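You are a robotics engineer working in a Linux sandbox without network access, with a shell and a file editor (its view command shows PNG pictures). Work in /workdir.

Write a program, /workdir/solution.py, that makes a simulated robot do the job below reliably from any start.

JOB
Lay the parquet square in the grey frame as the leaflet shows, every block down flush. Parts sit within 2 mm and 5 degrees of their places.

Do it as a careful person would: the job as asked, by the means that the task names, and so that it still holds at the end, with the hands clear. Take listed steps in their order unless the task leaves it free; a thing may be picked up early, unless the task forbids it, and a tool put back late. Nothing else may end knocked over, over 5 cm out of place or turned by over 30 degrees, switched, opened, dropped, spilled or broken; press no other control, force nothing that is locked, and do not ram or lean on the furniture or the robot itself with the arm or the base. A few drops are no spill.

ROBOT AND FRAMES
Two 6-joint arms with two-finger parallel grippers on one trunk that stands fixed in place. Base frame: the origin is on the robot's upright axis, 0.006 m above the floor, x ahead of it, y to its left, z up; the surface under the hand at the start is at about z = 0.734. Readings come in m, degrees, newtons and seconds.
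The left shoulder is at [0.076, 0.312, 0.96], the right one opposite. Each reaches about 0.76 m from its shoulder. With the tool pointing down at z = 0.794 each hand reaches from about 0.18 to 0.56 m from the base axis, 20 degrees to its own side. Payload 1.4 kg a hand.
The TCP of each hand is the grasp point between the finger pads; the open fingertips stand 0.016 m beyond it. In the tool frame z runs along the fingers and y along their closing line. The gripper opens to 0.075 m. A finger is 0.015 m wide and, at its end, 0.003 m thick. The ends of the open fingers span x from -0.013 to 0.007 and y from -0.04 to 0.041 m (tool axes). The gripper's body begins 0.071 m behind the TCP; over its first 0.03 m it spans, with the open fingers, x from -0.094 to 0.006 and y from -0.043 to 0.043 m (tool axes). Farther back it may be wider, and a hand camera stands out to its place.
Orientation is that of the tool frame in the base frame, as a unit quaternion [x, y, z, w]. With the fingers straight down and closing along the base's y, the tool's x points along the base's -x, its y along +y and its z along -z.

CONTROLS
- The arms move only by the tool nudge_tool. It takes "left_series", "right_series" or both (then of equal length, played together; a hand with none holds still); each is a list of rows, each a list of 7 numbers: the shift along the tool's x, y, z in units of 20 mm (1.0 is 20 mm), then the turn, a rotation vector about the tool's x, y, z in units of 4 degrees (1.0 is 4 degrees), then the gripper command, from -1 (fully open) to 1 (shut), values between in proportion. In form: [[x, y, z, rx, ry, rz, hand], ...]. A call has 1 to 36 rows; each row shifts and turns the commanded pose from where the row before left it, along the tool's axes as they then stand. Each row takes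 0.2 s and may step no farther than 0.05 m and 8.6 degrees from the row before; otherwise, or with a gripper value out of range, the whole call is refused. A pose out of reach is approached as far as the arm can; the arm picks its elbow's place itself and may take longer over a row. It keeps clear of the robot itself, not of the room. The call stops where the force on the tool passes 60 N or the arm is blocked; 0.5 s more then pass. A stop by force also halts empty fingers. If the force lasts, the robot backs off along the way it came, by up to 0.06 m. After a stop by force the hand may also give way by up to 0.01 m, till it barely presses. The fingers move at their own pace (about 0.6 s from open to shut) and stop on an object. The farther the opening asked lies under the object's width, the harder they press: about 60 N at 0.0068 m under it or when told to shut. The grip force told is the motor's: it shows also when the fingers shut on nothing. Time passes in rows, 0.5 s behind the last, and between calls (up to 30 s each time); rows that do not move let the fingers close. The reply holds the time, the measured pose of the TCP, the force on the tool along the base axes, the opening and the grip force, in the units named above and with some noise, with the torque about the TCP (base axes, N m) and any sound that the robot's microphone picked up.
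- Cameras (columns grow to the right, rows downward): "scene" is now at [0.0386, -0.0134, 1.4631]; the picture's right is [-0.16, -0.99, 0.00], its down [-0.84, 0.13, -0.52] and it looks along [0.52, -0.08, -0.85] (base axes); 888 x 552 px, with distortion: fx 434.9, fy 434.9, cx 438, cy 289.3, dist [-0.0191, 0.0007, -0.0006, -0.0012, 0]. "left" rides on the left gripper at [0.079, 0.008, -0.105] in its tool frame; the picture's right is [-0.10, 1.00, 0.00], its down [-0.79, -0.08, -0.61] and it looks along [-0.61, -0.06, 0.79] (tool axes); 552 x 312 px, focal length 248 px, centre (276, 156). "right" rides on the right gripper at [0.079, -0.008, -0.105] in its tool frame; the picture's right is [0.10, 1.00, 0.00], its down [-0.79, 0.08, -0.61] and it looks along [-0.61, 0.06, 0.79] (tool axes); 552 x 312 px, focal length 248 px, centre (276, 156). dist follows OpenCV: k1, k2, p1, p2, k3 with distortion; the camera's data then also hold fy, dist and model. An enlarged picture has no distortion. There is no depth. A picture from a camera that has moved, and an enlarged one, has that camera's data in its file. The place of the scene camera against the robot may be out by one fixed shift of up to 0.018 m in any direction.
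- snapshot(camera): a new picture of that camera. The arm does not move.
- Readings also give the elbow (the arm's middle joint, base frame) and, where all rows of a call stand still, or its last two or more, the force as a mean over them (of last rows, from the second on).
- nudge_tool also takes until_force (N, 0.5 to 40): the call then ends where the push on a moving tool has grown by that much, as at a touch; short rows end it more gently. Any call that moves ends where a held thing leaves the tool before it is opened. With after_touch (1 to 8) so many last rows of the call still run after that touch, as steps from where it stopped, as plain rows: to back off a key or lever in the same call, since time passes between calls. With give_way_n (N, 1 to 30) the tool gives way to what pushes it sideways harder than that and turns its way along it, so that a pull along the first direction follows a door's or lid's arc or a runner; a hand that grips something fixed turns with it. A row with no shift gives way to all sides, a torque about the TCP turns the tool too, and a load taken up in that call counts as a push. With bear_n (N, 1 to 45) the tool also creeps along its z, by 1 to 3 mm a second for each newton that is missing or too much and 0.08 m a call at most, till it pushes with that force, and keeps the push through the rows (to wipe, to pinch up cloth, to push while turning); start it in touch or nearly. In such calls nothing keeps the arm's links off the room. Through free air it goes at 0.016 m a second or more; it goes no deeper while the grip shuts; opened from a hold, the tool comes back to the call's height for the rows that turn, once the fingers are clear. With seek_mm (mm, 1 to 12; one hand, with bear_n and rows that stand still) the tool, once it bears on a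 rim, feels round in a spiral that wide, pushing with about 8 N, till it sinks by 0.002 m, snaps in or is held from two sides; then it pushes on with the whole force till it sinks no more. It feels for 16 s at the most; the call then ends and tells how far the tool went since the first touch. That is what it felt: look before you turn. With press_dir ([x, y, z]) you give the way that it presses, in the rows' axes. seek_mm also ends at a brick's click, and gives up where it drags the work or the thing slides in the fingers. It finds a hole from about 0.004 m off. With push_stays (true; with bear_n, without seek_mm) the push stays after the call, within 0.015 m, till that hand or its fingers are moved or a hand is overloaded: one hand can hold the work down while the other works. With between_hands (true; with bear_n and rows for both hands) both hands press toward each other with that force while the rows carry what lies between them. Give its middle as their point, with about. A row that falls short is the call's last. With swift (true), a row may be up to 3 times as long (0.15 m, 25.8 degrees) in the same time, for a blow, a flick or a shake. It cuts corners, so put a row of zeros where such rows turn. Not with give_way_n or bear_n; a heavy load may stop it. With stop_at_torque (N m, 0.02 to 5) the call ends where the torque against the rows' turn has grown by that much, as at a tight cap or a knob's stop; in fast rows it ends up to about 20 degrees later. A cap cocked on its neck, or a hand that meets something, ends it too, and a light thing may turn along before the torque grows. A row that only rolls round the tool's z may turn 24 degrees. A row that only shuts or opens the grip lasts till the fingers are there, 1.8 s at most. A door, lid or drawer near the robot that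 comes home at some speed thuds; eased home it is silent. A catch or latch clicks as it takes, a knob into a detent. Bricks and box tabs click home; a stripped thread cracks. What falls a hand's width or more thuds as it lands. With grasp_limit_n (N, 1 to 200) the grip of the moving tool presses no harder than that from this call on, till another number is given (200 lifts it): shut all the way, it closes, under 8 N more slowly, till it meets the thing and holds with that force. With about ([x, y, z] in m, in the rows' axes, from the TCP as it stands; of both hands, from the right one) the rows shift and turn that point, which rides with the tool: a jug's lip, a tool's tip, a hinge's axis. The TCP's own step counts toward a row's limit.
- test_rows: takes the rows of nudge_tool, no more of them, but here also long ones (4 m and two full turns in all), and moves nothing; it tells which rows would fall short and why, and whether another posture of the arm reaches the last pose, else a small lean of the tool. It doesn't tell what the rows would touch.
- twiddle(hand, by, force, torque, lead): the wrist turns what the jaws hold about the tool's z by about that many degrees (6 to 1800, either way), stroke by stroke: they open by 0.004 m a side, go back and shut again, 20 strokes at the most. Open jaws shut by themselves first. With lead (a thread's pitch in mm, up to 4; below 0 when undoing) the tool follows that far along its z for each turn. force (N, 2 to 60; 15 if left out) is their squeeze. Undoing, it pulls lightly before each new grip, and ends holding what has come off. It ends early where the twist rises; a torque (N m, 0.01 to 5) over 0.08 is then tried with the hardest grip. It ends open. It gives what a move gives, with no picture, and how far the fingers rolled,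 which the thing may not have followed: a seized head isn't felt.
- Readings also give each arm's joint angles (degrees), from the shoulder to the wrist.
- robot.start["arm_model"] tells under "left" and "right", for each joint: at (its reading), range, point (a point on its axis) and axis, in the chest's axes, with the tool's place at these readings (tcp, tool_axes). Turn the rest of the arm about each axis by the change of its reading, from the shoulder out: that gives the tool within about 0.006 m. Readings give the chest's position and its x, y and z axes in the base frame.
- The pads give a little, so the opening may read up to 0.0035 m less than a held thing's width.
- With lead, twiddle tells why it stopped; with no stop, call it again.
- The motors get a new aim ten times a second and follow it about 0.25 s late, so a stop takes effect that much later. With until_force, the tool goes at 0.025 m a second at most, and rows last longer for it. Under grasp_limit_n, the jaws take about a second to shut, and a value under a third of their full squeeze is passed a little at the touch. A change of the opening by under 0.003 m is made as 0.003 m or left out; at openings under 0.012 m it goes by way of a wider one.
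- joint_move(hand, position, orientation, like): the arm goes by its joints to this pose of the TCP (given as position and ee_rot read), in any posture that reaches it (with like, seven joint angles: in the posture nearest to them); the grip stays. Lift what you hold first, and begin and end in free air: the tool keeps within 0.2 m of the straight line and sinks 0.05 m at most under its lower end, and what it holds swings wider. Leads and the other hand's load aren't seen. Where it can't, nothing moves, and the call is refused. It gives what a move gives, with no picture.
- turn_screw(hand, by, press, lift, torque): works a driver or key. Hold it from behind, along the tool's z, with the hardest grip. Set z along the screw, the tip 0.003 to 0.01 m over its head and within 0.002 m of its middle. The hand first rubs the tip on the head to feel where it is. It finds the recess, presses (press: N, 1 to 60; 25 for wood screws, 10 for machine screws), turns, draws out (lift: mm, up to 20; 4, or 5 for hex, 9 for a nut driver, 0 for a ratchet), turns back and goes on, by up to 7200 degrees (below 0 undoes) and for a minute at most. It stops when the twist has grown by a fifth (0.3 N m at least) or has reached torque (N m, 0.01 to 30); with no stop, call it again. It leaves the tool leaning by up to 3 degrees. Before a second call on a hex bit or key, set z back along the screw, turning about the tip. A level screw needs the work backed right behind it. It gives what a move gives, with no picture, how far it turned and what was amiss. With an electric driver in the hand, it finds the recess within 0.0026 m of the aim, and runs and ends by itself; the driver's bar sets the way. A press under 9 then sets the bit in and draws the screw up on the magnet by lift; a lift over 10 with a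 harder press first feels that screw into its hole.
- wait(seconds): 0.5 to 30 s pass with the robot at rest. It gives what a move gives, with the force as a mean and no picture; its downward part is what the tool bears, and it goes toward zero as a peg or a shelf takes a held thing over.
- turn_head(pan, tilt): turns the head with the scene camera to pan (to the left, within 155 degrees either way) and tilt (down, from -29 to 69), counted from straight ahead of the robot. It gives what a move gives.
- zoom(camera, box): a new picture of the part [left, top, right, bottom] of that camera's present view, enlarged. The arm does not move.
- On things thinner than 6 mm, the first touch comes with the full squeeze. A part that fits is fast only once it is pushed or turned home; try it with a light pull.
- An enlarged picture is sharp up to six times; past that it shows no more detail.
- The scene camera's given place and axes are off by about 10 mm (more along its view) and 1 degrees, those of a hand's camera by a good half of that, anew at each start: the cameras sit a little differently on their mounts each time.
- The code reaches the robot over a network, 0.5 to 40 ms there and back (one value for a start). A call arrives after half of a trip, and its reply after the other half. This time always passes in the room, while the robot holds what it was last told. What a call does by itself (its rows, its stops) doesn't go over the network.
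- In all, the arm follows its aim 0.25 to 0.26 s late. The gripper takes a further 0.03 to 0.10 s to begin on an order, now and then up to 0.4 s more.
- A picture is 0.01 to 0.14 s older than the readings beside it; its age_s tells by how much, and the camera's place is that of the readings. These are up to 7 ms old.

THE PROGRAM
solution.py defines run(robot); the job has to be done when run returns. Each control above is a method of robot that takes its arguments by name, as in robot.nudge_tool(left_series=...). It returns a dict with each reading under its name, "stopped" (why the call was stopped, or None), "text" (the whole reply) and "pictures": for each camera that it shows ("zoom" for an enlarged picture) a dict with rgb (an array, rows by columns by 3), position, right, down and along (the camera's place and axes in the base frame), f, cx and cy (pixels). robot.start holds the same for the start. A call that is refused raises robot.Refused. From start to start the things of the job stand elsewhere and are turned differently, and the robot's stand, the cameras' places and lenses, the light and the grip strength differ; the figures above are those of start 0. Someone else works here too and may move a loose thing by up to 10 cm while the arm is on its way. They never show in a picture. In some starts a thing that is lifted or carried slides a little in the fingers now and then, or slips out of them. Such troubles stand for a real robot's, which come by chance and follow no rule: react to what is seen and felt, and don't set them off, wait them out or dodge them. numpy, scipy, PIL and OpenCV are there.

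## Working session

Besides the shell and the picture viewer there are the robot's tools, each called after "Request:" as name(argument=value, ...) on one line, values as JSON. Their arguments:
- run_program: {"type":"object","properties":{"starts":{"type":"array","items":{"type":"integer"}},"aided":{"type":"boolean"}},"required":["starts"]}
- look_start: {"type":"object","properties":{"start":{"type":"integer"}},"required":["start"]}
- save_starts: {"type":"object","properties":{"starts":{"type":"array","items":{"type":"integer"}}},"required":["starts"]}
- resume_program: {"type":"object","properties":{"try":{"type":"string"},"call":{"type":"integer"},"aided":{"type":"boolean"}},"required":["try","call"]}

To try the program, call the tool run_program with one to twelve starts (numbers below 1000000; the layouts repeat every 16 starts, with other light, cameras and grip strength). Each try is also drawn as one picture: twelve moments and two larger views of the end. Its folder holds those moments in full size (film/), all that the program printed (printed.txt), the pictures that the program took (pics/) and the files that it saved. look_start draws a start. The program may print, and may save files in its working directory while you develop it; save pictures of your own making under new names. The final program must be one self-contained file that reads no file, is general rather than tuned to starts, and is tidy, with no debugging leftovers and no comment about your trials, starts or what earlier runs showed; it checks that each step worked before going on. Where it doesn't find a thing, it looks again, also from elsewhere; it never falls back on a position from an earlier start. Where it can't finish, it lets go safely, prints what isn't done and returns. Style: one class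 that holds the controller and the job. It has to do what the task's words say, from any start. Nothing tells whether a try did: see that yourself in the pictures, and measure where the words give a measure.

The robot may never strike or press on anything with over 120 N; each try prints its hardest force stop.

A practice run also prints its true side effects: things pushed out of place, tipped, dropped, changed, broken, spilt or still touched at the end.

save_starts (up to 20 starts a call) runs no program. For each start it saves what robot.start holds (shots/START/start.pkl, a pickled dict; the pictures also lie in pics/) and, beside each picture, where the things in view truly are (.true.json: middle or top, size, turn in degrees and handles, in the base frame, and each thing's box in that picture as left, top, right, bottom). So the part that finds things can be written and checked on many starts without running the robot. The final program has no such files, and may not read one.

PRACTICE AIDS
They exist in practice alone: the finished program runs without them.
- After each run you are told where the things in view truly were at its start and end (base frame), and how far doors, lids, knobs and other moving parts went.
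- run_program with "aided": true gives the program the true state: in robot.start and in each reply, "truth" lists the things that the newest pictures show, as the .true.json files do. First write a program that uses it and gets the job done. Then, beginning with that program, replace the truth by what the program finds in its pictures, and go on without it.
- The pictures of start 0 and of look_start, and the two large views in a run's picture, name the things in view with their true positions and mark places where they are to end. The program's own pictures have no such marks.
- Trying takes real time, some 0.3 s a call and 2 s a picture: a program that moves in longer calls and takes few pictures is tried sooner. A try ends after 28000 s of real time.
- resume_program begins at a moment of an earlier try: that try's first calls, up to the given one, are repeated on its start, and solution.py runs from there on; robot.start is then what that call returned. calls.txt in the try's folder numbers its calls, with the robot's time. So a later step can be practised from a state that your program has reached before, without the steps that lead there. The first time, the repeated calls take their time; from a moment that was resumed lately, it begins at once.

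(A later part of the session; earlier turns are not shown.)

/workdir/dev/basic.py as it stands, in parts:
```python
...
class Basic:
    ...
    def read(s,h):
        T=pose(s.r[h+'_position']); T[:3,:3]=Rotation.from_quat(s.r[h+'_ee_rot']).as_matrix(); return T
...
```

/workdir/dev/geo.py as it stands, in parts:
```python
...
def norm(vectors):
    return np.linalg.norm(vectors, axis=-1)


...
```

Request:
run_program(starts=[21,23,29,30,32,33,34,35,36,37,38,39])

```text
start 21: the program ran to its end; ended at 1052 s after 423 calls; force stops 0; side effects: none; picture: runs/028_start21/film.png
truly, at the start (base frame, m): oak border middle [0.383, -0.318, 0.751], turned 9.0 degrees; oak border middle [0.453, -0.417, 0.751], turned -3.0 degrees; oak border middle [0.433, -0.475, 0.751], turned -6.0 degrees; oak border middle [0.428, -0.54, 0.751], turned -6.0 degrees; walnut strip middle [0.582, 0.064, 0.751], turned -58.0 degrees; walnut strip middle [0.592, 0.166, 0.751], turned 3.0 degrees; walnut strip middle [0.594, 0.243, 0.751], turned -1.0 degrees; walnut strip middle [0.555, 0.334, 0.751], turned -172.0 degrees; maple block middle [0.319, 0.04, 0.751], turned -105.0 degrees; maple block middle [0.406, 0.274, 0.751], turned -21.0 degrees; maple block middle [0.355, 0.421, 0.751], turned 135.0 degrees; maple block middle [0.333, 0.132, 0.751], turned -158.0 degrees; cherry square middle [0.481, 0.032, 0.751], turned -132.0 degrees; stripped gear middle [0.363, 0.663, 0.746], turned -64.0 degrees; blue tray middle [0.488, 0.584, 0.754], turned -98.0 degrees; leaflet middle [0.748, -0.211, 0.874], turned -93.0 degrees
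truly, at the end (base frame, m): oak border middle [0.377, -0.13, 0.763], turned -94.0 degrees; oak border middle [0.466, -0.232, 0.763], turned -4.0 degrees; oak border middle [0.479, -0.042, 0.763], turned 176.0 degrees; oak border middle [0.567, -0.144, 0.763], turned 86.0 degrees; walnut strip middle [0.54, -0.132, 0.763], turned 86.0 degrees; walnut strip middle [0.467, -0.069, 0.763], turned -4.0 degrees; walnut strip middle [0.404, -0.141, 0.763], turned -94.0 degrees; walnut strip middle [0.477, -0.205, 0.763], turned -4.0 degrees; maple block middle [0.45, -0.174, 0.763], turned 175.0 degrees; maple block middle [0.435, -0.115, 0.763], turned -95.0 degrees; maple block middle [0.495, -0.099, 0.763], turned 176.0 degrees; maple block middle [0.51, -0.158, 0.763], turned -94.0 degrees; cherry square middle [0.471, -0.138, 0.763], turned 175.0 degrees; stripped gear middle [0.363, 0.663, 0.746], turned -64.0 degrees
The parquet square is laid.

start 23: the program ran to its end; ended at 1171 s after 452 calls; force stops 0; side effects: none; picture: runs/028_start23/film.png
truly, at the start (base frame, m): oak border middle [0.513, -0.228, 0.758], turned 22.0 degrees; oak border middle [0.55, -0.32, 0.758], turned 10.0 degrees; oak border middle [0.568, -0.384, 0.758], turned 14.0 degrees; oak border middle [0.591, -0.45, 0.758], turned -173.0 degrees; walnut strip middle [0.451, 0.182, 0.758], turned 119.0 degrees; walnut strip middle [0.582, 0.318, 0.758], turned 33.0 degrees; walnut strip middle [0.325, 0.411, 0.758], turned -171.0 degrees; walnut strip middle [0.338, 0.293, 0.758], turned -159.0 degrees; maple block middle [0.258, 0.174, 0.758], turned -174.0 degrees; maple block middle [0.31, -0.095, 0.758], turned 29.0 degrees; maple block middle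 [0.292, 0.051, 0.758], turned -77.0 degrees; maple block middle [0.462, 0.454, 0.758], turned -114.0 degrees; cherry square middle [0.372, 0.174, 0.758], turned 161.0 degrees; blue tray middle [0.302, 0.649, 0.761], turned -82.0 degrees
truly, at the end (base frame, m): oak border middle [0.509, -0.141, 0.77], turned 12.0 degrees; oak border middle [0.582, -0.028, 0.77], turned 102.0 degrees; oak border middle [0.395, -0.067, 0.77], turned -78.0 degrees; oak border middle [0.469, 0.046, 0.77], turned -168.0 degrees; walnut strip middle [0.425, -0.072, 0.77], turned 102.0 degrees; walnut strip middle [0.552, -0.023, 0.77], turned -78.0 degrees; walnut strip middle [0.512, -0.112, 0.77], turned -168.0 degrees; walnut strip middle [0.466, 0.016, 0.77], turned -168.0 degrees; maple block middle [0.479, -0.089, 0.77], turned 13.0 degrees; maple block middle [0.53, -0.059, 0.77], turned -78.0 degrees; maple block middle [0.446, -0.036, 0.77], turned 102.0 degrees; maple block middle [0.5, -0.005, 0.77], turned -168.0 degrees; cherry square middle [0.488, -0.049, 0.77], turned 103.0 degrees; stripped gear middle [0.16, 0.69, 0.753], turned -48.0 degrees; blue tray middle [0.302, 0.649, 0.761], turned -82.0 degrees
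The parquet square is laid.

start 29: the program ran to its end; ended at 874 s after 385 calls; force stops 0; side effects: none; picture: runs/028_start29/film.png
truly, at the start (base frame, m): oak border middle [0.446, -0.179, 0.742], turned 3.0 degrees; oak border middle [0.456, -0.246, 0.742], turned -2.0 degrees; oak border middle [0.446, -0.318, 0.742], turned -10.0 degrees; oak border middle [0.457, -0.4, 0.742], turned -4.0 degrees; walnut strip middle [0.444, 0.246, 0.742], turned 43.0 degrees; walnut strip middle [0.601, 0.203, 0.742], turned -69.0 degrees; walnut strip middle [0.571, 0.325, 0.742], turned 173.0 degrees; walnut strip middle [0.527, 0.512, 0.742], turned -61.0 degrees; maple block middle [0.287, 0.189, 0.742], turned 62.0 degrees; maple block middle [0.421, 0.573, 0.742], turned 81.0 degrees; maple block middle [0.338, 0.348, 0.742], turned 56.0 degrees; maple block middle [0.354, 0.514, 0.742], turned -82.0 degrees; cherry square middle [0.609, 0.456, 0.742], turned 18.0 degrees
truly, at the end (base frame, m): oak border middle [0.369, 0.02, 0.754], turned -92.0 degrees; oak border middle [0.462, -0.079, 0.754], turned -2.0 degrees; oak border middle [0.469, 0.112, 0.754], turned 178.0 degrees; oak border middle [0.56, 0.013, 0.754], turned 88.0 degrees; walnut strip middle [0.398, 0.009, 0.754], turned -92.0 degrees; walnut strip middle [0.532, 0.023, 0.754], turned -92.0 degrees; walnut strip middle [0.472, -0.051, 0.754], turned 178.0 degrees; walnut strip middle [0.457, 0.084, 0.754], turned 178.0 degrees; maple block middle [0.503, -0.005, 0.754], turned 88.0 degrees; maple block middle [0.444, -0.022, 0.754], turned -2.0 degrees; maple block middle [0.427, 0.037, 0.754], turned -93.0 degrees; maple block middle [0.486, 0.055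, 0.754], turned 178.0 degrees; cherry square middle [0.466, 0.015, 0.754], turned -2.0 degrees
The parquet square is laid.

start 30: the program ran to its end; ended at 1018 s after 409 calls; force stops 0; side effects: none; picture: runs/028_start30/film.png
truly, at the start (base frame, m): oak border middle [0.488, -0.199, 0.758], turned 9.0 degrees; oak border middle [0.409, -0.3, 0.758], turned 4.0 degrees; oak border middle [0.451, -0.373, 0.758], turned 14.0 degrees; oak border middle [0.602, -0.41, 0.758], turned 7.0 degrees; walnut strip middle [0.424, 0.241, 0.758], turned 13.0 degrees; walnut strip middle [0.237, 0.261, 0.758], turned 176.0 degrees; walnut strip middle [0.453, 0.175, 0.758], turned -16.0 degrees; walnut strip middle [0.395, 0.362, 0.758], turned 147.0 degrees; maple block middle [0.217, 0.08, 0.758], turned -19.0 degrees; maple block middle [0.324, 0.505, 0.758], turned 122.0 degrees; maple block middle [0.295, 0.133, 0.758], turned -76.0 degrees; maple block middle [0.257, 0.34, 0.758], turned -179.0 degrees; cherry square middle [0.256, -0.057, 0.758], turned -56.0 degrees; leaflet middle [0.707, 0.047, 0.881], turned -73.0 degrees
truly, at the end (base frame, m): oak border middle [0.527, -0.009, 0.77], turned 102.0 degrees; oak border middle [0.34, -0.047, 0.77], turned -78.0 degrees; oak border middle [0.453, -0.121, 0.77], turned 12.0 degrees; oak border middle [0.414, 0.066, 0.77], turned -168.0 degrees; walnut strip middle [0.497, -0.004, 0.77], turned -78.0 degrees; walnut strip middle [0.456, -0.092, 0.77], turned 12.0 degrees; walnut strip middle [0.411, 0.036, 0.77], turned 12.0 degrees; walnut strip middle [0.369, -0.05, 0.77], turned 102.0 degrees; maple block middle [0.476, -0.038, 0.77], turned -78.0 degrees; maple block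 middle [0.445, 0.015, 0.77], turned 12.0 degrees; maple block middle [0.392, -0.016, 0.77], turned -78.0 degrees; maple block middle [0.423, -0.069, 0.77], turned 12.0 degrees; cherry square middle [0.435, -0.027, 0.77], turned -168.0 degrees; blue tray middle [0.254, 0.67, 0.761], turned -82.0 degrees
The parquet square is laid.

start 32: the program ran to its end; ended at 1148 s after 450 calls; force stops 0; side effects: none; picture: runs/028_start32/film.png
truly, at the start (base frame, m): oak border middle [0.346, -0.052, 0.744], turned 79.0 degrees; oak border middle [0.467, -0.265, 0.744], turned 4.0 degrees; oak border middle [0.44, -0.384, 0.744], turned -14.0 degrees; oak border middle [0.549, -0.488, 0.744], turned 173.0 degrees; walnut strip middle [0.659, 0.163, 0.744], turned -5.0 degrees; walnut strip middle [0.511, 0.104, 0.744], turned -2.0 degrees; walnut strip middle [0.586, 0.29, 0.744], turned -36.0 degrees; walnut strip middle [0.567, 0.423, 0.744], turned 124.0 degrees; maple block middle [0.381, 0.158, 0.744], turned 154.0 degrees; maple block middle [0.421, 0.431, 0.744], turned 12.0 degrees; maple block middle [0.679, 0.38, 0.744], turned -158.0 degrees; maple block middle [0.454, 0.297, 0.744], turned 109.0 degrees; cherry square middle [0.509, 0.195, 0.744], turned 42.0 degrees
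truly, at the end (base frame, m): oak border middle [0.533, 0.04, 0.756], turned 175.0 degrees; oak border middle [0.62, -0.062, 0.756], turned 85.0 degrees; oak border middle [0.517, -0.15, 0.756], turned -5.0 degrees; oak border middle [0.429, -0.046, 0.756], turned -95.0 degrees; walnut strip middle [0.593, -0.05, 0.756], turned -95.0 degrees; walnut strip middle [0.522, 0.013, 0.756], turned -5.0 degrees; walnut strip middle [0.457, -0.059, 0.756], turned -95.0 degrees; walnut strip middle [0.529, -0.123, 0.756], turned -5.0 degrees; maple block middle [0.489, -0.032, 0.756], turned 85.0 degrees; maple block middle [0.547, -0.017, 0.756], turned -5.0 degrees; maple block middle [0.503, -0.09, 0.756], turned 176.0 degrees; maple block middle [0.562, -0.077, 0.756], turned 85.0 degrees; cherry square middle [0.525, -0.053, 0.756], turned -5.0 degrees
The parquet square is laid.

start 33: the program ran to its end; ended at 1274 s after 506 calls; force stops 0; side effects: none; picture: runs/028_start33/film.png
truly, at the start (base frame, m): oak border middle [0.318, -0.191, 0.741], turned -79.0 degrees; oak border middle [0.409, -0.396, 0.741], turned 150.0 degrees; oak border middle [0.377, -0.506, 0.741], turned -10.0 degrees; oak border middle [0.426, -0.575, 0.741], turned 175.0 degrees; walnut strip middle [0.716, 0.029, 0.741], turned 171.0 degrees; walnut strip middle [0.659, 0.084, 0.741], turned -4.0 degrees; walnut strip middle [0.538, 0.353, 0.741], turned 115.0 degrees; walnut strip middle [0.717, 0.224, 0.741], turned -43.0 degrees; maple block middle [0.443, -0.014, 0.741], turned -73.0 degrees; maple block middle [0.529, 0.186, 0.741], turned 69.0 degrees; maple block middle [0.409, 0.096, 0.741], turned -25.0 degrees; maple block middle [0.402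, 0.202, 0.741], turned -43.0 degrees; cherry square middle [0.619, -0.029, 0.741], turned 65.0 degrees; stripped gear middle [0.42, 0.593, 0.736], turned -66.0 degrees; blue tray middle [0.541, 0.509, 0.744], turned -100.0 degrees
truly, at the end (base frame, m): oak border middle [0.593, -0.221, 0.753], turned 84.0 degrees; oak border middle [0.403, -0.2, 0.753], turned -96.0 degrees; oak border middle [0.488, -0.306, 0.753], turned -6.0 degrees; oak border middle [0.509, -0.116, 0.753], turned 174.0 degrees; walnut strip middle [0.43, -0.213, 0.753], turned 84.0 degrees; walnut strip middle [0.566, -0.208, 0.753], turned 84.0 degrees; walnut strip middle [0.495, -0.143, 0.753], turned 174.0 degrees; walnut strip middle [0.501, -0.279, 0.753], turned 174.0 degrees; maple block middle [0.52, -0.174, 0.753], turned 174.0 degrees; maple block middle [0.474, -0.247, 0.753], turned 174.0 degrees; maple block middle [0.461, -0.187, 0.753], turned -96.0 degrees; maple block middle [0.534, -0.235, 0.753], turned 84.0 degrees; cherry square middle [0.498, -0.212, 0.753], turned -6.0 degrees; stripped gear middle [0.42, 0.593, 0.736], turned -66.0 degrees
The parquet square is laid.

start 34: the program ran to its end; ended at 1054 s after 435 calls; force stops 0; side effects: none; picture: runs/028_start34/film.png
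truly, at the start (base frame, m): oak border middle [0.457, -0.027, 0.755], turned 16.0 degrees; oak border middle [0.479, -0.108, 0.755], turned 19.0 degrees; oak border middle [0.587, -0.168, 0.755], turned 15.0 degrees; oak border middle [0.586, -0.251, 0.755], turned 20.0 degrees; walnut strip middle [0.583, 0.464, 0.755], turned -38.0 degrees; walnut strip middle [0.448, 0.722, 0.755], turned 93.0 degrees; walnut strip middle [0.461, 0.591, 0.755], turned 21.0 degrees; walnut strip middle [0.292, 0.574, 0.755], turned -102.0 degrees; maple block middle [0.245, 0.319, 0.755], turned -106.0 degrees; maple block middle [0.379, 0.343, 0.755], turned 14.0 degrees; maple block middle [0.349, 0.464, 0.755], turned -5.0 degrees; maple block middle [0.213, 0.457, 0.755], turned -114.0 degrees; cherry square middle [0.279, 0.141, 0.755], turned 165.0 degrees
truly, at the end (base frame, m): oak border middle [0.366, 0.131, 0.767], turned -75.0 degrees; oak border middle [0.482, 0.063, 0.767], turned 15.0 degrees; oak border middle [0.434, 0.248, 0.767], turned -165.0 degrees; oak border middle [0.55, 0.18, 0.767], turned 105.0 degrees; walnut strip middle [0.521, 0.181, 0.767], turned -75.0 degrees; walnut strip middle [0.395, 0.129, 0.767], turned -75.0 degrees; walnut strip middle [0.484, 0.093, 0.767], turned 15.0 degrees; walnut strip middle [0.431, 0.218, 0.767], turned -165.0 degrees; maple block middle [0.415, 0.163, 0.767], turned 105.0 degrees; maple block middle [0.45, 0.113, 0.767], turned 15.0 degrees; maple block middle [0.467, 0.198, 0.767], turned 15.0 degrees; maple block middle [0.5, 0.146, 0.767], turned -75.0 degrees; cherry square middle [0.458, 0.154, 0.767], turned -75.0 degrees; blue tray middle [0.243, 0.843, 0.758], turned -79.0 degrees
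The parquet square is laid.

start 35: the program ran to its end; ended at 1070 s after 431 calls; force stops 0; side effects: none; picture: runs/028_start35/film.png
truly, at the start (base frame, m): oak border middle [0.366, -0.355, 0.758], turned 169.0 degrees; oak border middle [0.407, -0.446, 0.758], turned -3.0 degrees; oak border middle [0.42, -0.512, 0.758], turned -8.0 degrees; oak border middle [0.312, -0.564, 0.758], turned -9.0 degrees; walnut strip middle [0.48, 0.103, 0.758], turned 156.0 degrees; walnut strip middle [0.644, 0.218, 0.758], turned 136.0 degrees; walnut strip middle [0.495, 0.176, 0.758], turned -2.0 degrees; walnut strip middle [0.416, 0.277, 0.758], turned 0.0 degrees; maple block middle [0.314, 0.008, 0.758], turned -164.0 degrees; maple block middle [0.334, 0.088, 0.758], turned -15.0 degrees; maple block middle [0.338, 0.364, 0.758], turned 4.0 degrees; maple block middle [0.344, 0.216, 0.758], turned -14.0 degrees; cherry square middle [0.604, 0.01, 0.758], turned 115.0 degrees; blue tray middle [0.491, 0.539, 0.761], turned -101.0 degrees; stripped gear middle [0.371, 0.624, 0.752], turned -67.0 degrees
truly, at the end (base frame, m): oak border middle [0.448, -0.085, 0.77], turned 173.0 degrees; oak border middle [0.531, -0.192, 0.77], turned 83.0 degrees; oak border middle [0.424, -0.275, 0.77], turned -7.0 degrees; oak border middle [0.341, -0.168, 0.77], turned -97.0 degrees; walnut strip middle [0.504, -0.178, 0.77], turned 83.0 degrees; walnut strip middle [0.438, -0.248, 0.77], turned -7.0 degrees; walnut strip middle [0.368, -0.181, 0.77], turned -97.0 degrees; walnut strip middle [0.435, -0.112, 0.77], turned -7.0 degrees; maple block middle [0.411, -0.216, 0.77], turned 173.0 degrees; maple block middle [0.461, -0.144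, 0.77], turned 173.0 degrees; maple block middle [0.472, -0.204, 0.77], turned -96.0 degrees; maple block middle [0.4, -0.155, 0.77], turned -97.0 degrees; cherry square middle [0.436, -0.18, 0.77], turned 86.0 degrees; stripped gear middle [0.371, 0.624, 0.752], turned -67.0 degrees
The parquet square is laid.

start 36: the program ran to its end; ended at 1197 s after 467 calls; force stops 0; side effects: none; picture: runs/028_start36/film.png
truly, at the start (base frame, m): oak border middle [0.507, -0.274, 0.745], turned -11.0 degrees; oak border middle [0.524, -0.362, 0.745], turned 2.0 degrees; oak border middle [0.477, -0.422, 0.745], turned 0.0 degrees; oak border middle [0.418, -0.518, 0.745], turned -1.0 degrees; walnut strip middle [0.465, 0.08, 0.745], turned -9.0 degrees; walnut strip middle [0.639, 0.229, 0.745], turned -175.0 degrees; walnut strip middle [0.672, 0.273, 0.745], turned 178.0 degrees; walnut strip middle [0.49, 0.309, 0.745], turned 16.0 degrees; maple block middle [0.318, -0.132, 0.745], turned -117.0 degrees; maple block middle [0.338, 0.208, 0.745], turned 35.0 degrees; maple block middle [0.542, 0.427, 0.745], turned 160.0 degrees; maple block middle [0.371, 0.418, 0.745], turned 140.0 degrees; cherry square middle [0.51, 0.158, 0.745], turned 54.0 degrees; blue tray middle [0.455, 0.636, 0.748], turned -93.0 degrees; stripped gear middle [0.324, 0.704, 0.739], turned -59.0 degrees
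truly, at the end (base frame, m): oak border middle [0.499, 0.012, 0.757], turned -179.0 degrees; oak border middle [0.596, -0.082, 0.757], turned 91.0 degrees; oak border middle [0.503, -0.179, 0.757], turned 1.0 degrees; oak border middle [0.405, -0.085, 0.757], turned -89.0 degrees; walnut strip middle [0.512, -0.151, 0.757], turned 1.0 degrees; walnut strip middle [0.434, -0.094, 0.757], turned 91.0 degrees; walnut strip middle [0.568, -0.072, 0.757], turned 91.0 degrees; walnut strip middle [0.491, -0.016, 0.757], turned 1.0 degrees; maple block middle [0.483, -0.123, 0.757], turned -179.0 degrees; maple block middle [0.54, -0.103, 0.757], turned 91.0 degrees; maple block middle [0.521, -0.045, 0.757], turned -179.0 degrees; maple block middle [0.461, -0.065, 0.757], turned 91.0 degrees; cherry square middle [0.502, -0.084, 0.757], turned 1.0 degrees; stripped gear middle [0.324, 0.704, 0.739], turned -59.0 degrees
The parquet square is laid.

start 37: the program ran to its end; ended at 1091 s after 433 calls; force stops 0; side effects: none; picture: runs/028_start37/film.png
truly, at the start (base frame, m): oak border middle [0.383, -0.318, 0.751], turned 9.0 degrees; oak border middle [0.453, -0.417, 0.751], turned -3.0 degrees; oak border middle [0.433, -0.475, 0.751], turned -6.0 degrees; oak border middle [0.428, -0.54, 0.751], turned -6.0 degrees; walnut strip middle [0.582, 0.064, 0.751], turned -58.0 degrees; walnut strip middle [0.592, 0.166, 0.751], turned 3.0 degrees; walnut strip middle [0.594, 0.243, 0.751], turned -1.0 degrees; walnut strip middle [0.555, 0.334, 0.751], turned -172.0 degrees; maple block middle [0.319, 0.04, 0.751], turned -105.0 degrees; maple block middle [0.406, 0.274, 0.751], turned -21.0 degrees; maple block middle [0.355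, 0.421, 0.751], turned 135.0 degrees; maple block middle [0.333, 0.132, 0.751], turned -158.0 degrees; cherry square middle [0.481, 0.032, 0.751], turned -132.0 degrees; stripped gear middle [0.363, 0.663, 0.746], turned -64.0 degrees; blue tray middle [0.488, 0.584, 0.754], turned -98.0 degrees; leaflet middle [0.748, -0.211, 0.874], turned -93.0 degrees
truly, at the end (base frame, m): oak border middle [0.377, -0.13, 0.763], turned -94.0 degrees; oak border middle [0.567, -0.143, 0.763], turned 86.0 degrees; oak border middle [0.479, -0.042, 0.763], turned 176.0 degrees; oak border middle [0.465, -0.232, 0.763], turned -4.0 degrees; walnut strip middle [0.476, -0.205, 0.763], turned 176.0 degrees; walnut strip middle [0.468, -0.069, 0.763], turned -4.0 degrees; walnut strip middle [0.54, -0.132, 0.763], turned 86.0 degrees; walnut strip middle [0.404, -0.143, 0.763], turned 86.0 degrees; maple block middle [0.45, -0.173, 0.763], turned 176.0 degrees; maple block middle [0.435, -0.115, 0.763], turned -94.0 degrees; maple block middle [0.495, -0.099, 0.763], turned 176.0 degrees; maple block middle [0.508, -0.159, 0.763], turned -94.0 degrees; cherry square middle [0.471, -0.136, 0.763], turned 176.0 degrees; stripped gear middle [0.363, 0.663, 0.746], turned -64.0 degrees
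The parquet square is laid.

start 38: the program ran to its end; ended at 1081 s after 434 calls; force stops 0; side effects: none; picture: runs/028_start38/film.png
truly, at the start (base frame, m): oak border middle [0.346, -0.351, 0.743], turned 7.0 degrees; oak border middle [0.386, -0.446, 0.743], turned -5.0 degrees; oak border middle [0.37, -0.509, 0.743], turned -8.0 degrees; oak border middle [0.374, -0.597, 0.743], turned -4.0 degrees; walnut strip middle [0.57, 0.087, 0.743], turned -9.0 degrees; walnut strip middle [0.422, 0.022, 0.743], turned -11.0 degrees; walnut strip middle [0.319, 0.183, 0.743], turned 18.0 degrees; walnut strip middle [0.607, 0.278, 0.743], turned 115.0 degrees; maple block middle [0.287, -0.016, 0.743], turned -127.0 degrees; maple block middle [0.452, 0.298, 0.743], turned 47.0 degrees; maple block middle [0.355, 0.283, 0.743], turned -103.0 degrees; maple block middle [0.341, 0.099, 0.743], turned -9.0 degrees; cherry square middle [0.564, 0.028, 0.743], turned -176.0 degrees; blue tray middle [0.474, 0.54, 0.746], turned -100.0 degrees; stripped gear middle [0.352, 0.624, 0.738], turned -66.0 degrees; leaflet middle [0.69, -0.291, 0.866], turned -94.0 degrees
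truly, at the end (base frame, m): oak border middle [0.335, -0.169, 0.755], turned -96.0 degrees; oak border middle [0.441, -0.084, 0.755], turned 174.0 degrees; oak border middle [0.42, -0.274, 0.755], turned -6.0 degrees; oak border middle [0.525, -0.189, 0.755], turned 84.0 degrees; walnut strip middle [0.427, -0.111, 0.755], turned -6.0 degrees; walnut strip middle [0.433, -0.247, 0.755], turned -6.0 degrees; walnut strip middle [0.498, -0.177, 0.755], turned 84.0 degrees; walnut strip middle [0.362, -0.181, 0.755], turned 84.0 degrees; maple block middle [0.466, -0.203, 0.755], turned -96.0 degrees; maple block middle [0.393, -0.155, 0.755], turned -96.0 degrees; maple block middle [0.454, -0.143, 0.755], turned 174.0 degrees; maple block middle [0.406, -0.216, 0.755], turned -6.0 degrees; cherry square middle [0.43, -0.181, 0.755], turned 174.0 degrees; stripped gear middle [0.352, 0.624, 0.738], turned -66.0 degrees
The parquet square is laid.

start 39: the program ran to its end; ended at 1051 s after 420 calls; force stops 0; side effects: none; picture: runs/028_start39/film.png
truly, at the start (base frame, m): oak border middle [0.513, -0.228, 0.758], turned 22.0 degrees; oak border middle [0.55, -0.32, 0.758], turned 10.0 degrees; oak border middle [0.568, -0.384, 0.758], turned 14.0 degrees; oak border middle [0.591, -0.45, 0.758], turned -173.0 degrees; walnut strip middle [0.451, 0.182, 0.758], turned 119.0 degrees; walnut strip middle [0.582, 0.318, 0.758], turned 33.0 degrees; walnut strip middle [0.325, 0.411, 0.758], turned -171.0 degrees; walnut strip middle [0.338, 0.293, 0.758], turned -159.0 degrees; maple block middle [0.258, 0.174, 0.758], turned -174.0 degrees; maple block middle [0.31, -0.095, 0.758], turned 29.0 degrees; maple block middle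 [0.292, 0.051, 0.758], turned -77.0 degrees; maple block middle [0.462, 0.454, 0.758], turned -114.0 degrees; cherry square middle [0.372, 0.174, 0.758], turned 161.0 degrees
truly, at the end (base frame, m): oak border middle [0.395, -0.067, 0.77], turned -78.0 degrees; oak border middle [0.509, -0.141, 0.77], turned 12.0 degrees; oak border middle [0.582, -0.027, 0.77], turned 102.0 degrees; oak border middle [0.469, 0.046, 0.77], turned -168.0 degrees; walnut strip middle [0.552, -0.023, 0.77], turned 102.0 degrees; walnut strip middle [0.425, -0.071, 0.77], turned -78.0 degrees; walnut strip middle [0.466, 0.016, 0.77], turned -168.0 degrees; walnut strip middle [0.513, -0.111, 0.77], turned 12.0 degrees; maple block middle [0.479, -0.089, 0.77], turned 12.0 degrees; maple block middle [0.531, -0.057, 0.77], turned -78.0 degrees; maple block middle [0.446, -0.036, 0.77], turned 102.0 degrees; maple block middle [0.5, -0.005, 0.77], turned -168.0 degrees; cherry square middle [0.489, -0.046, 0.77], turned 102.0 degrees; stripped gear middle [0.16, 0.689, 0.753], turned -48.0 degrees; blue tray middle [0.302, 0.649, 0.761], turned -82.0 degrees
The parquet square is laid.
```

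```bash
cd /workdir; ls runs/028_start21; cat runs/028_start21/printed.txt | head; ls runs/028_start21/film | head -20; ls runs/028_start21/pics | tail -5; grep -h final runs/028_*/trace.txt; python3 -c "
import json,glob
f=sorted(glob.glob('shots/0/pics/*scene*.true.json')); print(f); print(open(f[0]).read()[:900])"
```

```text
calls.txt
film
film.png
fits.pkl
log.pkl
pics
printed.txt
solution.py
trace.txt
The parquet square is laid.
00_0s.png
01_37s.png
02_90s.png
03_131s.png
04_178s.png
05_250s.png
06_318s.png
07_453s.png
08_571s.png
09_709s.png
10_985s.png
11_1052s.png
461_zoom.png
464_left.json
464_left.png
470_right.json
470_right.png
 423 final c(0.2 -0.5) m(0.1 0.2) m(0.7 0.2) m(-0.3 1.3) m(1.4 0.9) o(-0.4 0.7) o(0.0 0.4) o(0.4 0.4) o(-0.2 0.9) w(-1.3 0.3) w(0.9 -0.4) w(-0.6 2.3) w(1.0 1.4)
 452 final c(-0.4 -0.6) m(1.0 0.7) m(-0.2 0.8) m(1.4 1.1) m(1.1 0.8) o(0.2 0.3) o(-0.3 0.8) o(0.7 0.7) o(0.1 0.8) w(0.9 0.2) w(-0.5 -0.1) w(0.0 0.3) w(-0.5 0.1)
 385 final c(1.1 -0.9) m(0.4 -0.1) m(-0.2 1.0) m(1.3 1.3) m(0.7 1.6) o(0.1 0.3) o(0.5 0.7) o(-0.6 0.5) o(-0.4 0.9) w(-0.0 -0.7) w(0.0 1.3) w(-0.4 0.7) w(0.1 2.0)
 409 final c(1.7 0.7) m(-0.3 -0.1) m(1.2 0.3) m(-0.1 1.8) m(1.5 1.2) o(0.5 0.3) o(0.7 0.5) o(-0.8 0.6) o(-0.2 0.9) w(-0.5 0.0) w(0.5 -0.1) w(1.4 -0.1) w(-0.4 2.1)
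 450 final c(1.0 0.5) m(-0.5 -0.6) m(1.2 -0.5) m(1.2 1.2) m(-0.4 1.6) o(0.2 0.3) o(-0.8 0.6) o(0.5 0.5) o(-0.4 1.0) w(0.2 -0.3) w(-1.8 0.3) w(1.4 -0.1) w(-0.4 2.2)
 506 final c(0.4 -1.0) m(1.3 0.5) m(0.6 1.3) m(0.8 0.8) m(-0.3 1.0) o(-0.1 0.7) o(0.1 0.2) o(0.6 0.7) o(0.6 1.0) w(0.2 -0.7) w(-0.9 1.3) w(-0.5 0.4) w(0.2 0.1)
 435 final c(-0.3 -1.1) m(0.9 1.2) m(-0.8 1.1) m(-0.6 1.2) m(1.1 1.1) o(-0.6 0.4) o(0.2 0.7) o(-0.5 0.6) o(-0.4 0.8) w(0.1 -0.3) w(0.0 0.2) w(-0.1 0.1) w(0.0 0.0)
 431 final c(0.6 0.1) m(0.2 0.8) m(0.4 1.0) m(1.0 0.4) m(1.1 1.1) o(-0.1 0.7) o(0.3 0.2) o(-0.1 1.0) o(0.3 0.5) w(-1.4 0.3) w(0.6 -0.7) w(0.5 1.3) w(-0.7 1.9)
 467 final c(0.9 -0.4) m(-0.2 1.1) m(0.4 0.8) m(0.7 1.6) m(1.4 0.5) o(-0.1 0.3) o(-0.8 0.7) o(0.3 0.4) o(-0.5 1.0) w(0.6 0.0) w(-0.1 -0.7) w(-0.9 0.3) w(0.0 2.4)
 433 final c(0.2 1.6) m(0.6 -0.3) m(0.2 0.0) m(-0.2 0.3) m(1.4 1.1) o(-0.2 0.7) o(0.7 0.4) o(0.7 0.4) o(-0.0 1.1) w(0.2 0.4) w(-0.6 -0.7) w(-1.1 0.2) w(1.1 1.1)
 434 final c(0.1 -1.2) m(1.3 0.4) m(0.7 1.2) m(0.8 1.0) m(1.2 0.8) o(-0.2 0.7) o(0.2 0.3) o(0.4 1.0) o(0.6 0.6) w(-0.0 2.0) w(-0.9 0.4) w(0.4 -0.2) w(-0.1 -0.5)
 420 final c(1.2 0.7) m(1.0 0.7) m(-0.4 0.5) m(1.5 1.1) m(-0.3 1.7) o(0.2 0.2) o(-0.4 0.9) o(0.5 0.6) o(0.1 1.0) w(0.3 -0.6) w(1.1 0.4) w(-1.3 0.3) w(-0.5 0.5)
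['shots/0/pics/000_scene.true.json']
{"time_s": 0.0, "things": [{"name": "oak border", "centre": [0.346, -0.052, 0.744], "size": [0.227, 0.038, 0.019], "yaw": 79.0, "tilt": 0, "foot_top_z": [0.734, 0.753], "box": [369, 334, 492, 362]}, {"name": "oak border", "centre": [0.467, -0.265, 0.744], "size": [0.227, 0.038, 0.019], "yaw": 4.0, "tilt": 0, "foot_top_z": [0.734, 0.753], "box": [510, 232, 556, 329]}, {"name": "oak border", "centre": [0.44, -0.384, 0.744], "size": [0.227, 0.038, 0.019], "yaw": -14.0, "tilt": 0, "foot_top_z": [0.734, 0.753], "box": [573, 238, 604, 337]}, {"name": "oak border", "centre": [0.549, -0.488, 0.744], "size": [0.227, 0.038, 0.019], "yaw": 173.0, "tilt": 0, "foot_top_z": [0.734, 0.753], "box": [610, 247, 636, 281]}, {"name": "walnut strip", "centre": [0.659, 0.163, 0.744], "size": [0.133, 0.019, 0.019], "yaw": -5.0, "tilt": 0, "foot_top_z": [0.734, 0.753], "box": [302, 203, 318, 256]}, {"name": "wa
```

View /workdir/runs/028_start23/film.png

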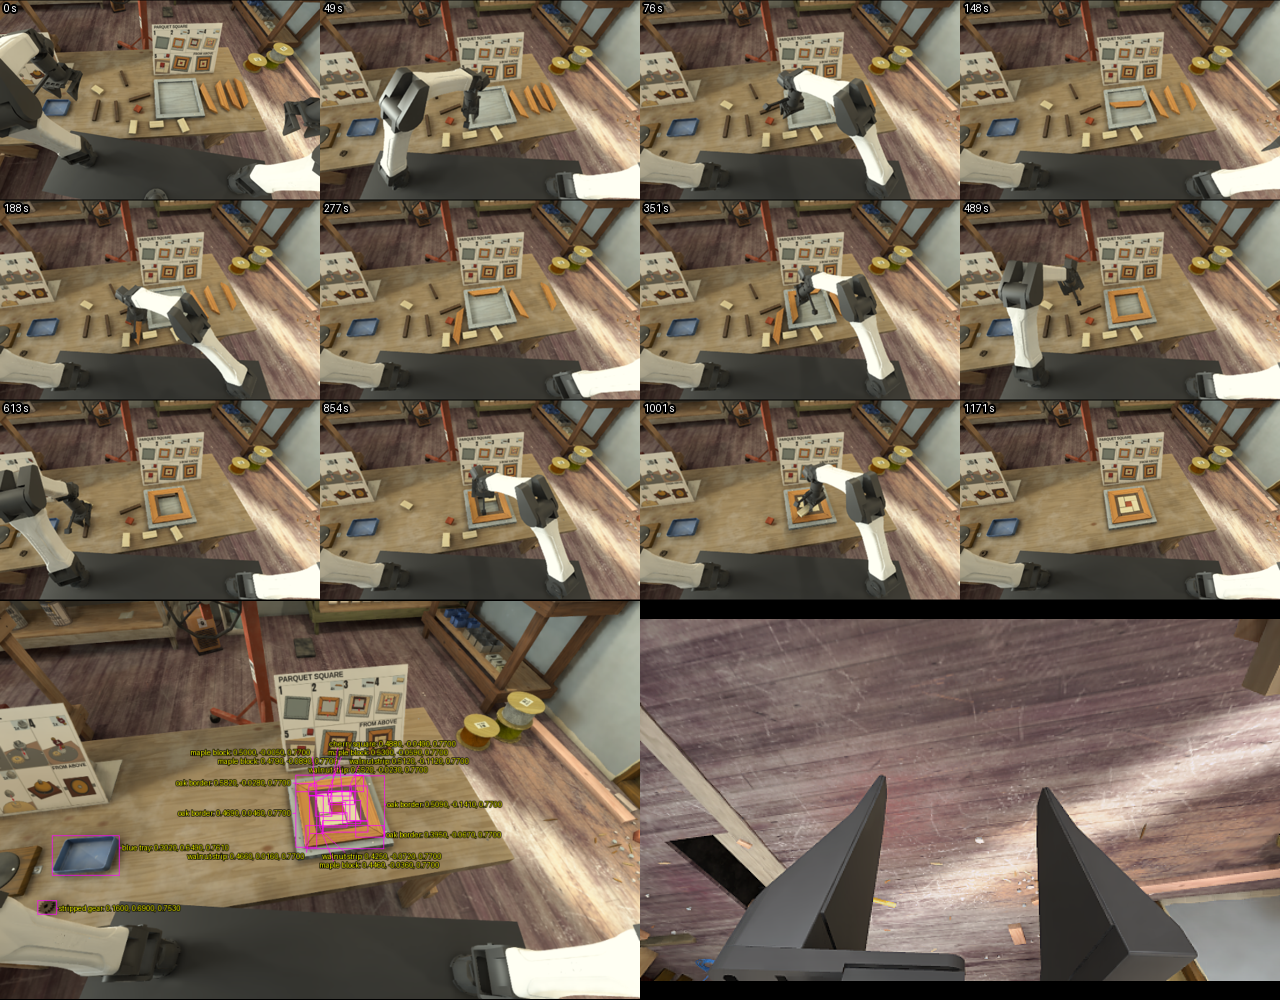

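```bash
cd /workdir && cat > tmp/ends028.txt <<'E'
21 377 -130 466 -232 479 -42 567 -144 540 -132 467 -69 404 -141 477 -205 450 -174 435 -115 495 -99 510 -158 471 -138
23 509 -141 582 -28 395 -67 469 46 425 -72 552 -23 512 -112 466 16 479 -89 530 -59 446 -36 500 -5 488 -49
29 369 20 462 -79 469 112 560 13 398 9 532 23 472 -51 457 84 503 -5 444 -22 427 37 486 55 466 15
30 527 -9 340 -47 453 -121 414 66 497 -4 456 -92 411 36 369 -50 476 -38 445 15 392 -16 423 -69 435 -27
32 533 40 620 -62 517 -150 429 -46 593 -50 522 13 457 -59 529 -123 489 -32 547 -17 503 -90 562 -77 525 -53
33 593 -221 403 -200 488 -306 509 -116 430 -213 566 -208 495 -143 501 -279 520 -174 474 -247 461 -187 534 -235 498 -212
34 366 131 482 63 434 248 550 180 521 181 395 129 484 93 431 218 415 163 450 113 467 198 500 146 458 154
35 448 -85 531 -192 424 -275 341 -168 504 -178 438 -248 368 -181 435 -112 411 -216 461 -144 472 -204 400 -155 436 -180
36 499 12 596 -82 503 -179 405 -85 512 -151 434 -94 568 -72 491 -16 483 -123 540 -103 521 -45 461 -65 502 -84
37 377 -130 567 -143 479 -42 465 -232 476 -205 468 -69 540 -132 404 -143 450 -173 435 -115 495 -99 508 -159 471 -136
38 335 -169 441 -84 420 -274 525 -189 427 -111 433 -247 498 -177 362 -181 466 -203 393 -155 454 -143 406 -216 430 -181
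39 395 -67 509 -141 582 -27 469 46 552 -23 425 -71 466 16 513 -111 479 -89 531 -57 446 -36 500 -5 489 -46
19 448 -85 531 -192 424 -275 341 -168 504 -178 438 -248 368 -182 435 -112 411 -216 460 -144 472 -205 400 -155 435 -182
E
cat > tmp/ends.py <<'E'
"""python3 tmp/ends.py FILE: offsets of the true end places from the pattern (frame taken from the oaks' cross positions)"""
import sys,numpy as np
from scipy.optimize import least_squares
P=[(0,95)]*4+[(-9.5,66.5)]*4+[(19,38)]*4+[(0,0)]
R=lambda a:np.array([[np.cos(a),-np.sin(a)],[np.sin(a),np.cos(a)]])
A=[]
for l in open(sys.argv[1]):
    v=np.array(l.split(),float); X=v[1:].reshape(13,2); c=X[:4].mean(0); d=X[0]-c; a=(np.arctan2(d[1],d[0])+np.pi/4)%(np.pi/2)-np.pi/4
    def off(q): return np.array([min(((x-q[:2])@R(q[2]+k*np.pi/2)-p for k in range(4 if any(p) else 1)),key=np.linalg.norm) for x,p in zip(X,P)])
    q=least_squares(lambda q:np.r_[(off(q)[:4]*(.5,1)).ravel(),(off(q)[4:8]*(.1,.5)).ravel()],np.r_[c,a]).x; o=off(q); A.append(o)
    print(int(v[0]),'c %.1f %.1f %.2f'%(*q[:2],np.degrees(q[2])),'max %.1f |'%np.linalg.norm(o,axis=1).max(),' '.join('%.1f,%.1f'%tuple(x) for x in o[4:]))
A=np.array(A)
for n,s in (('oak',slice(0,4)),('walnut',slice(4,8)),('maple',slice(8,12)),('cherry',slice(12,13))):
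    B=A[:,s].reshape(-1,2); print(n,'mean',B.mean(0).round(2),'median',np.median(B,0).round(2),'sd',B.std(0).round(2),'radial max %.2f'%np.linalg.norm(B,axis=1).max())
E
python3 tmp/ends.py tmp/ends028.txt
```

```text
21 c 472.1 -137.0 -4.12 max 1.9 | -0.3,0.9 -0.5,0.9 0.6,1.1 -0.3,1.0 0.4,0.5 0.3,0.6 1.1,1.5 -0.8,1.3 -1.0,-1.1
23 c 488.6 -47.6 11.89 max 1.8 | -1.2,0.8 -1.6,0.6 -0.1,1.3 0.5,0.4 -1.1,0.5 0.6,0.2 1.2,1.3 0.9,1.4 -0.9,-1.2
29 c 464.8 16.5 -2.12 max 2.0 | -0.5,-0.1 0.5,0.5 -0.2,0.7 -0.7,0.7 1.1,1.0 0.3,1.3 0.1,0.5 0.8,1.2 1.3,-1.5
30 c 433.4 -27.7 11.59 max 1.8 | -0.9,0.6 0.3,1.0 0.3,0.4 0.6,1.1 -0.3,1.7 0.9,1.5 0.8,0.2 -0.5,0.4 1.7,0.3
32 c 524.6 -54.8 -4.85 max 1.8 | -1.1,1.2 1.1,0.8 -0.4,0.5 -0.6,1.1 0.7,-0.6 0.1,1.6 -0.4,-1.1 -0.0,1.1 0.2,1.8
33 c 498.0 -210.9 -6.35 max 1.7 | -0.1,0.9 -0.9,0.7 -1.0,0.6 -1.0,0.9 -1.3,1.1 0.9,0.6 0.6,1.5 1.0,0.4 0.1,-1.1
34 c 458.0 155.5 14.68 max 1.9 | 0.8,0.9 -0.2,1.1 0.2,0.6 -0.8,0.8 -0.9,1.7 -0.5,1.1 0.5,0.8 0.8,0.2 -0.4,-1.5
35 c 436.0 -180.0 -7.24 max 1.5 | -1.0,0.7 -1.1,0.7 -0.1,0.8 -0.1,0.8 1.3,0.9 1.3,0.8 0.3,0.7 1.3,0.9 0.0,-0.0
36 c 500.7 -83.5 0.99 max 2.0 | -0.7,1.2 0.2,0.3 -0.8,1.0 1.0,1.2 -0.6,1.2 1.2,1.0 2.0,0.1 0.2,1.3 1.3,-0.5
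37 c 472.0 -136.9 -4.12 max 1.9 | 0.6,1.1 0.6,1.0 -0.3,1.0 -1.5,0.9 0.3,-0.4 0.2,0.5 1.2,1.5 0.4,-0.5 -1.1,0.8
38 c 430.1 -179.0 -6.20 max 2.0 | -0.9,0.7 -0.7,0.8 0.2,0.8 0.1,1.0 1.0,0.3 0.8,1.5 0.9,0.3 0.9,1.4 0.1,-2.0
39 c 488.7 -47.5 12.05 max 1.8 | -1.2,0.5 -0.2,0.7 0.6,0.3 -1.0,0.7 -0.9,0.6 -0.9,1.4 1.1,1.3 0.9,1.2 0.6,1.4
19 c 436.0 -180.0 -7.23 max 2.2 | -1.0,0.7 -1.0,0.7 -1.1,0.7 -0.1,0.8 1.3,0.9 0.3,0.7 1.3,0.9 1.3,0.9 -0.7,-2.1
oak mean [-0.07  0.52] median [-0.05  0.55] sd [0.39 0.2 ] radial max 1.23
walnut mean [-0.33  0.79] median [-0.32  0.81] sd [0.68 0.26] radial max 1.69
maple mean [0.47 0.82] median [0.67 0.87] sd [0.75 0.61] radial max 2.00
cherry mean [ 0.1  -0.51] median [ 0.07 -1.1 ] sd [0.89 1.23] radial max 2.25
```

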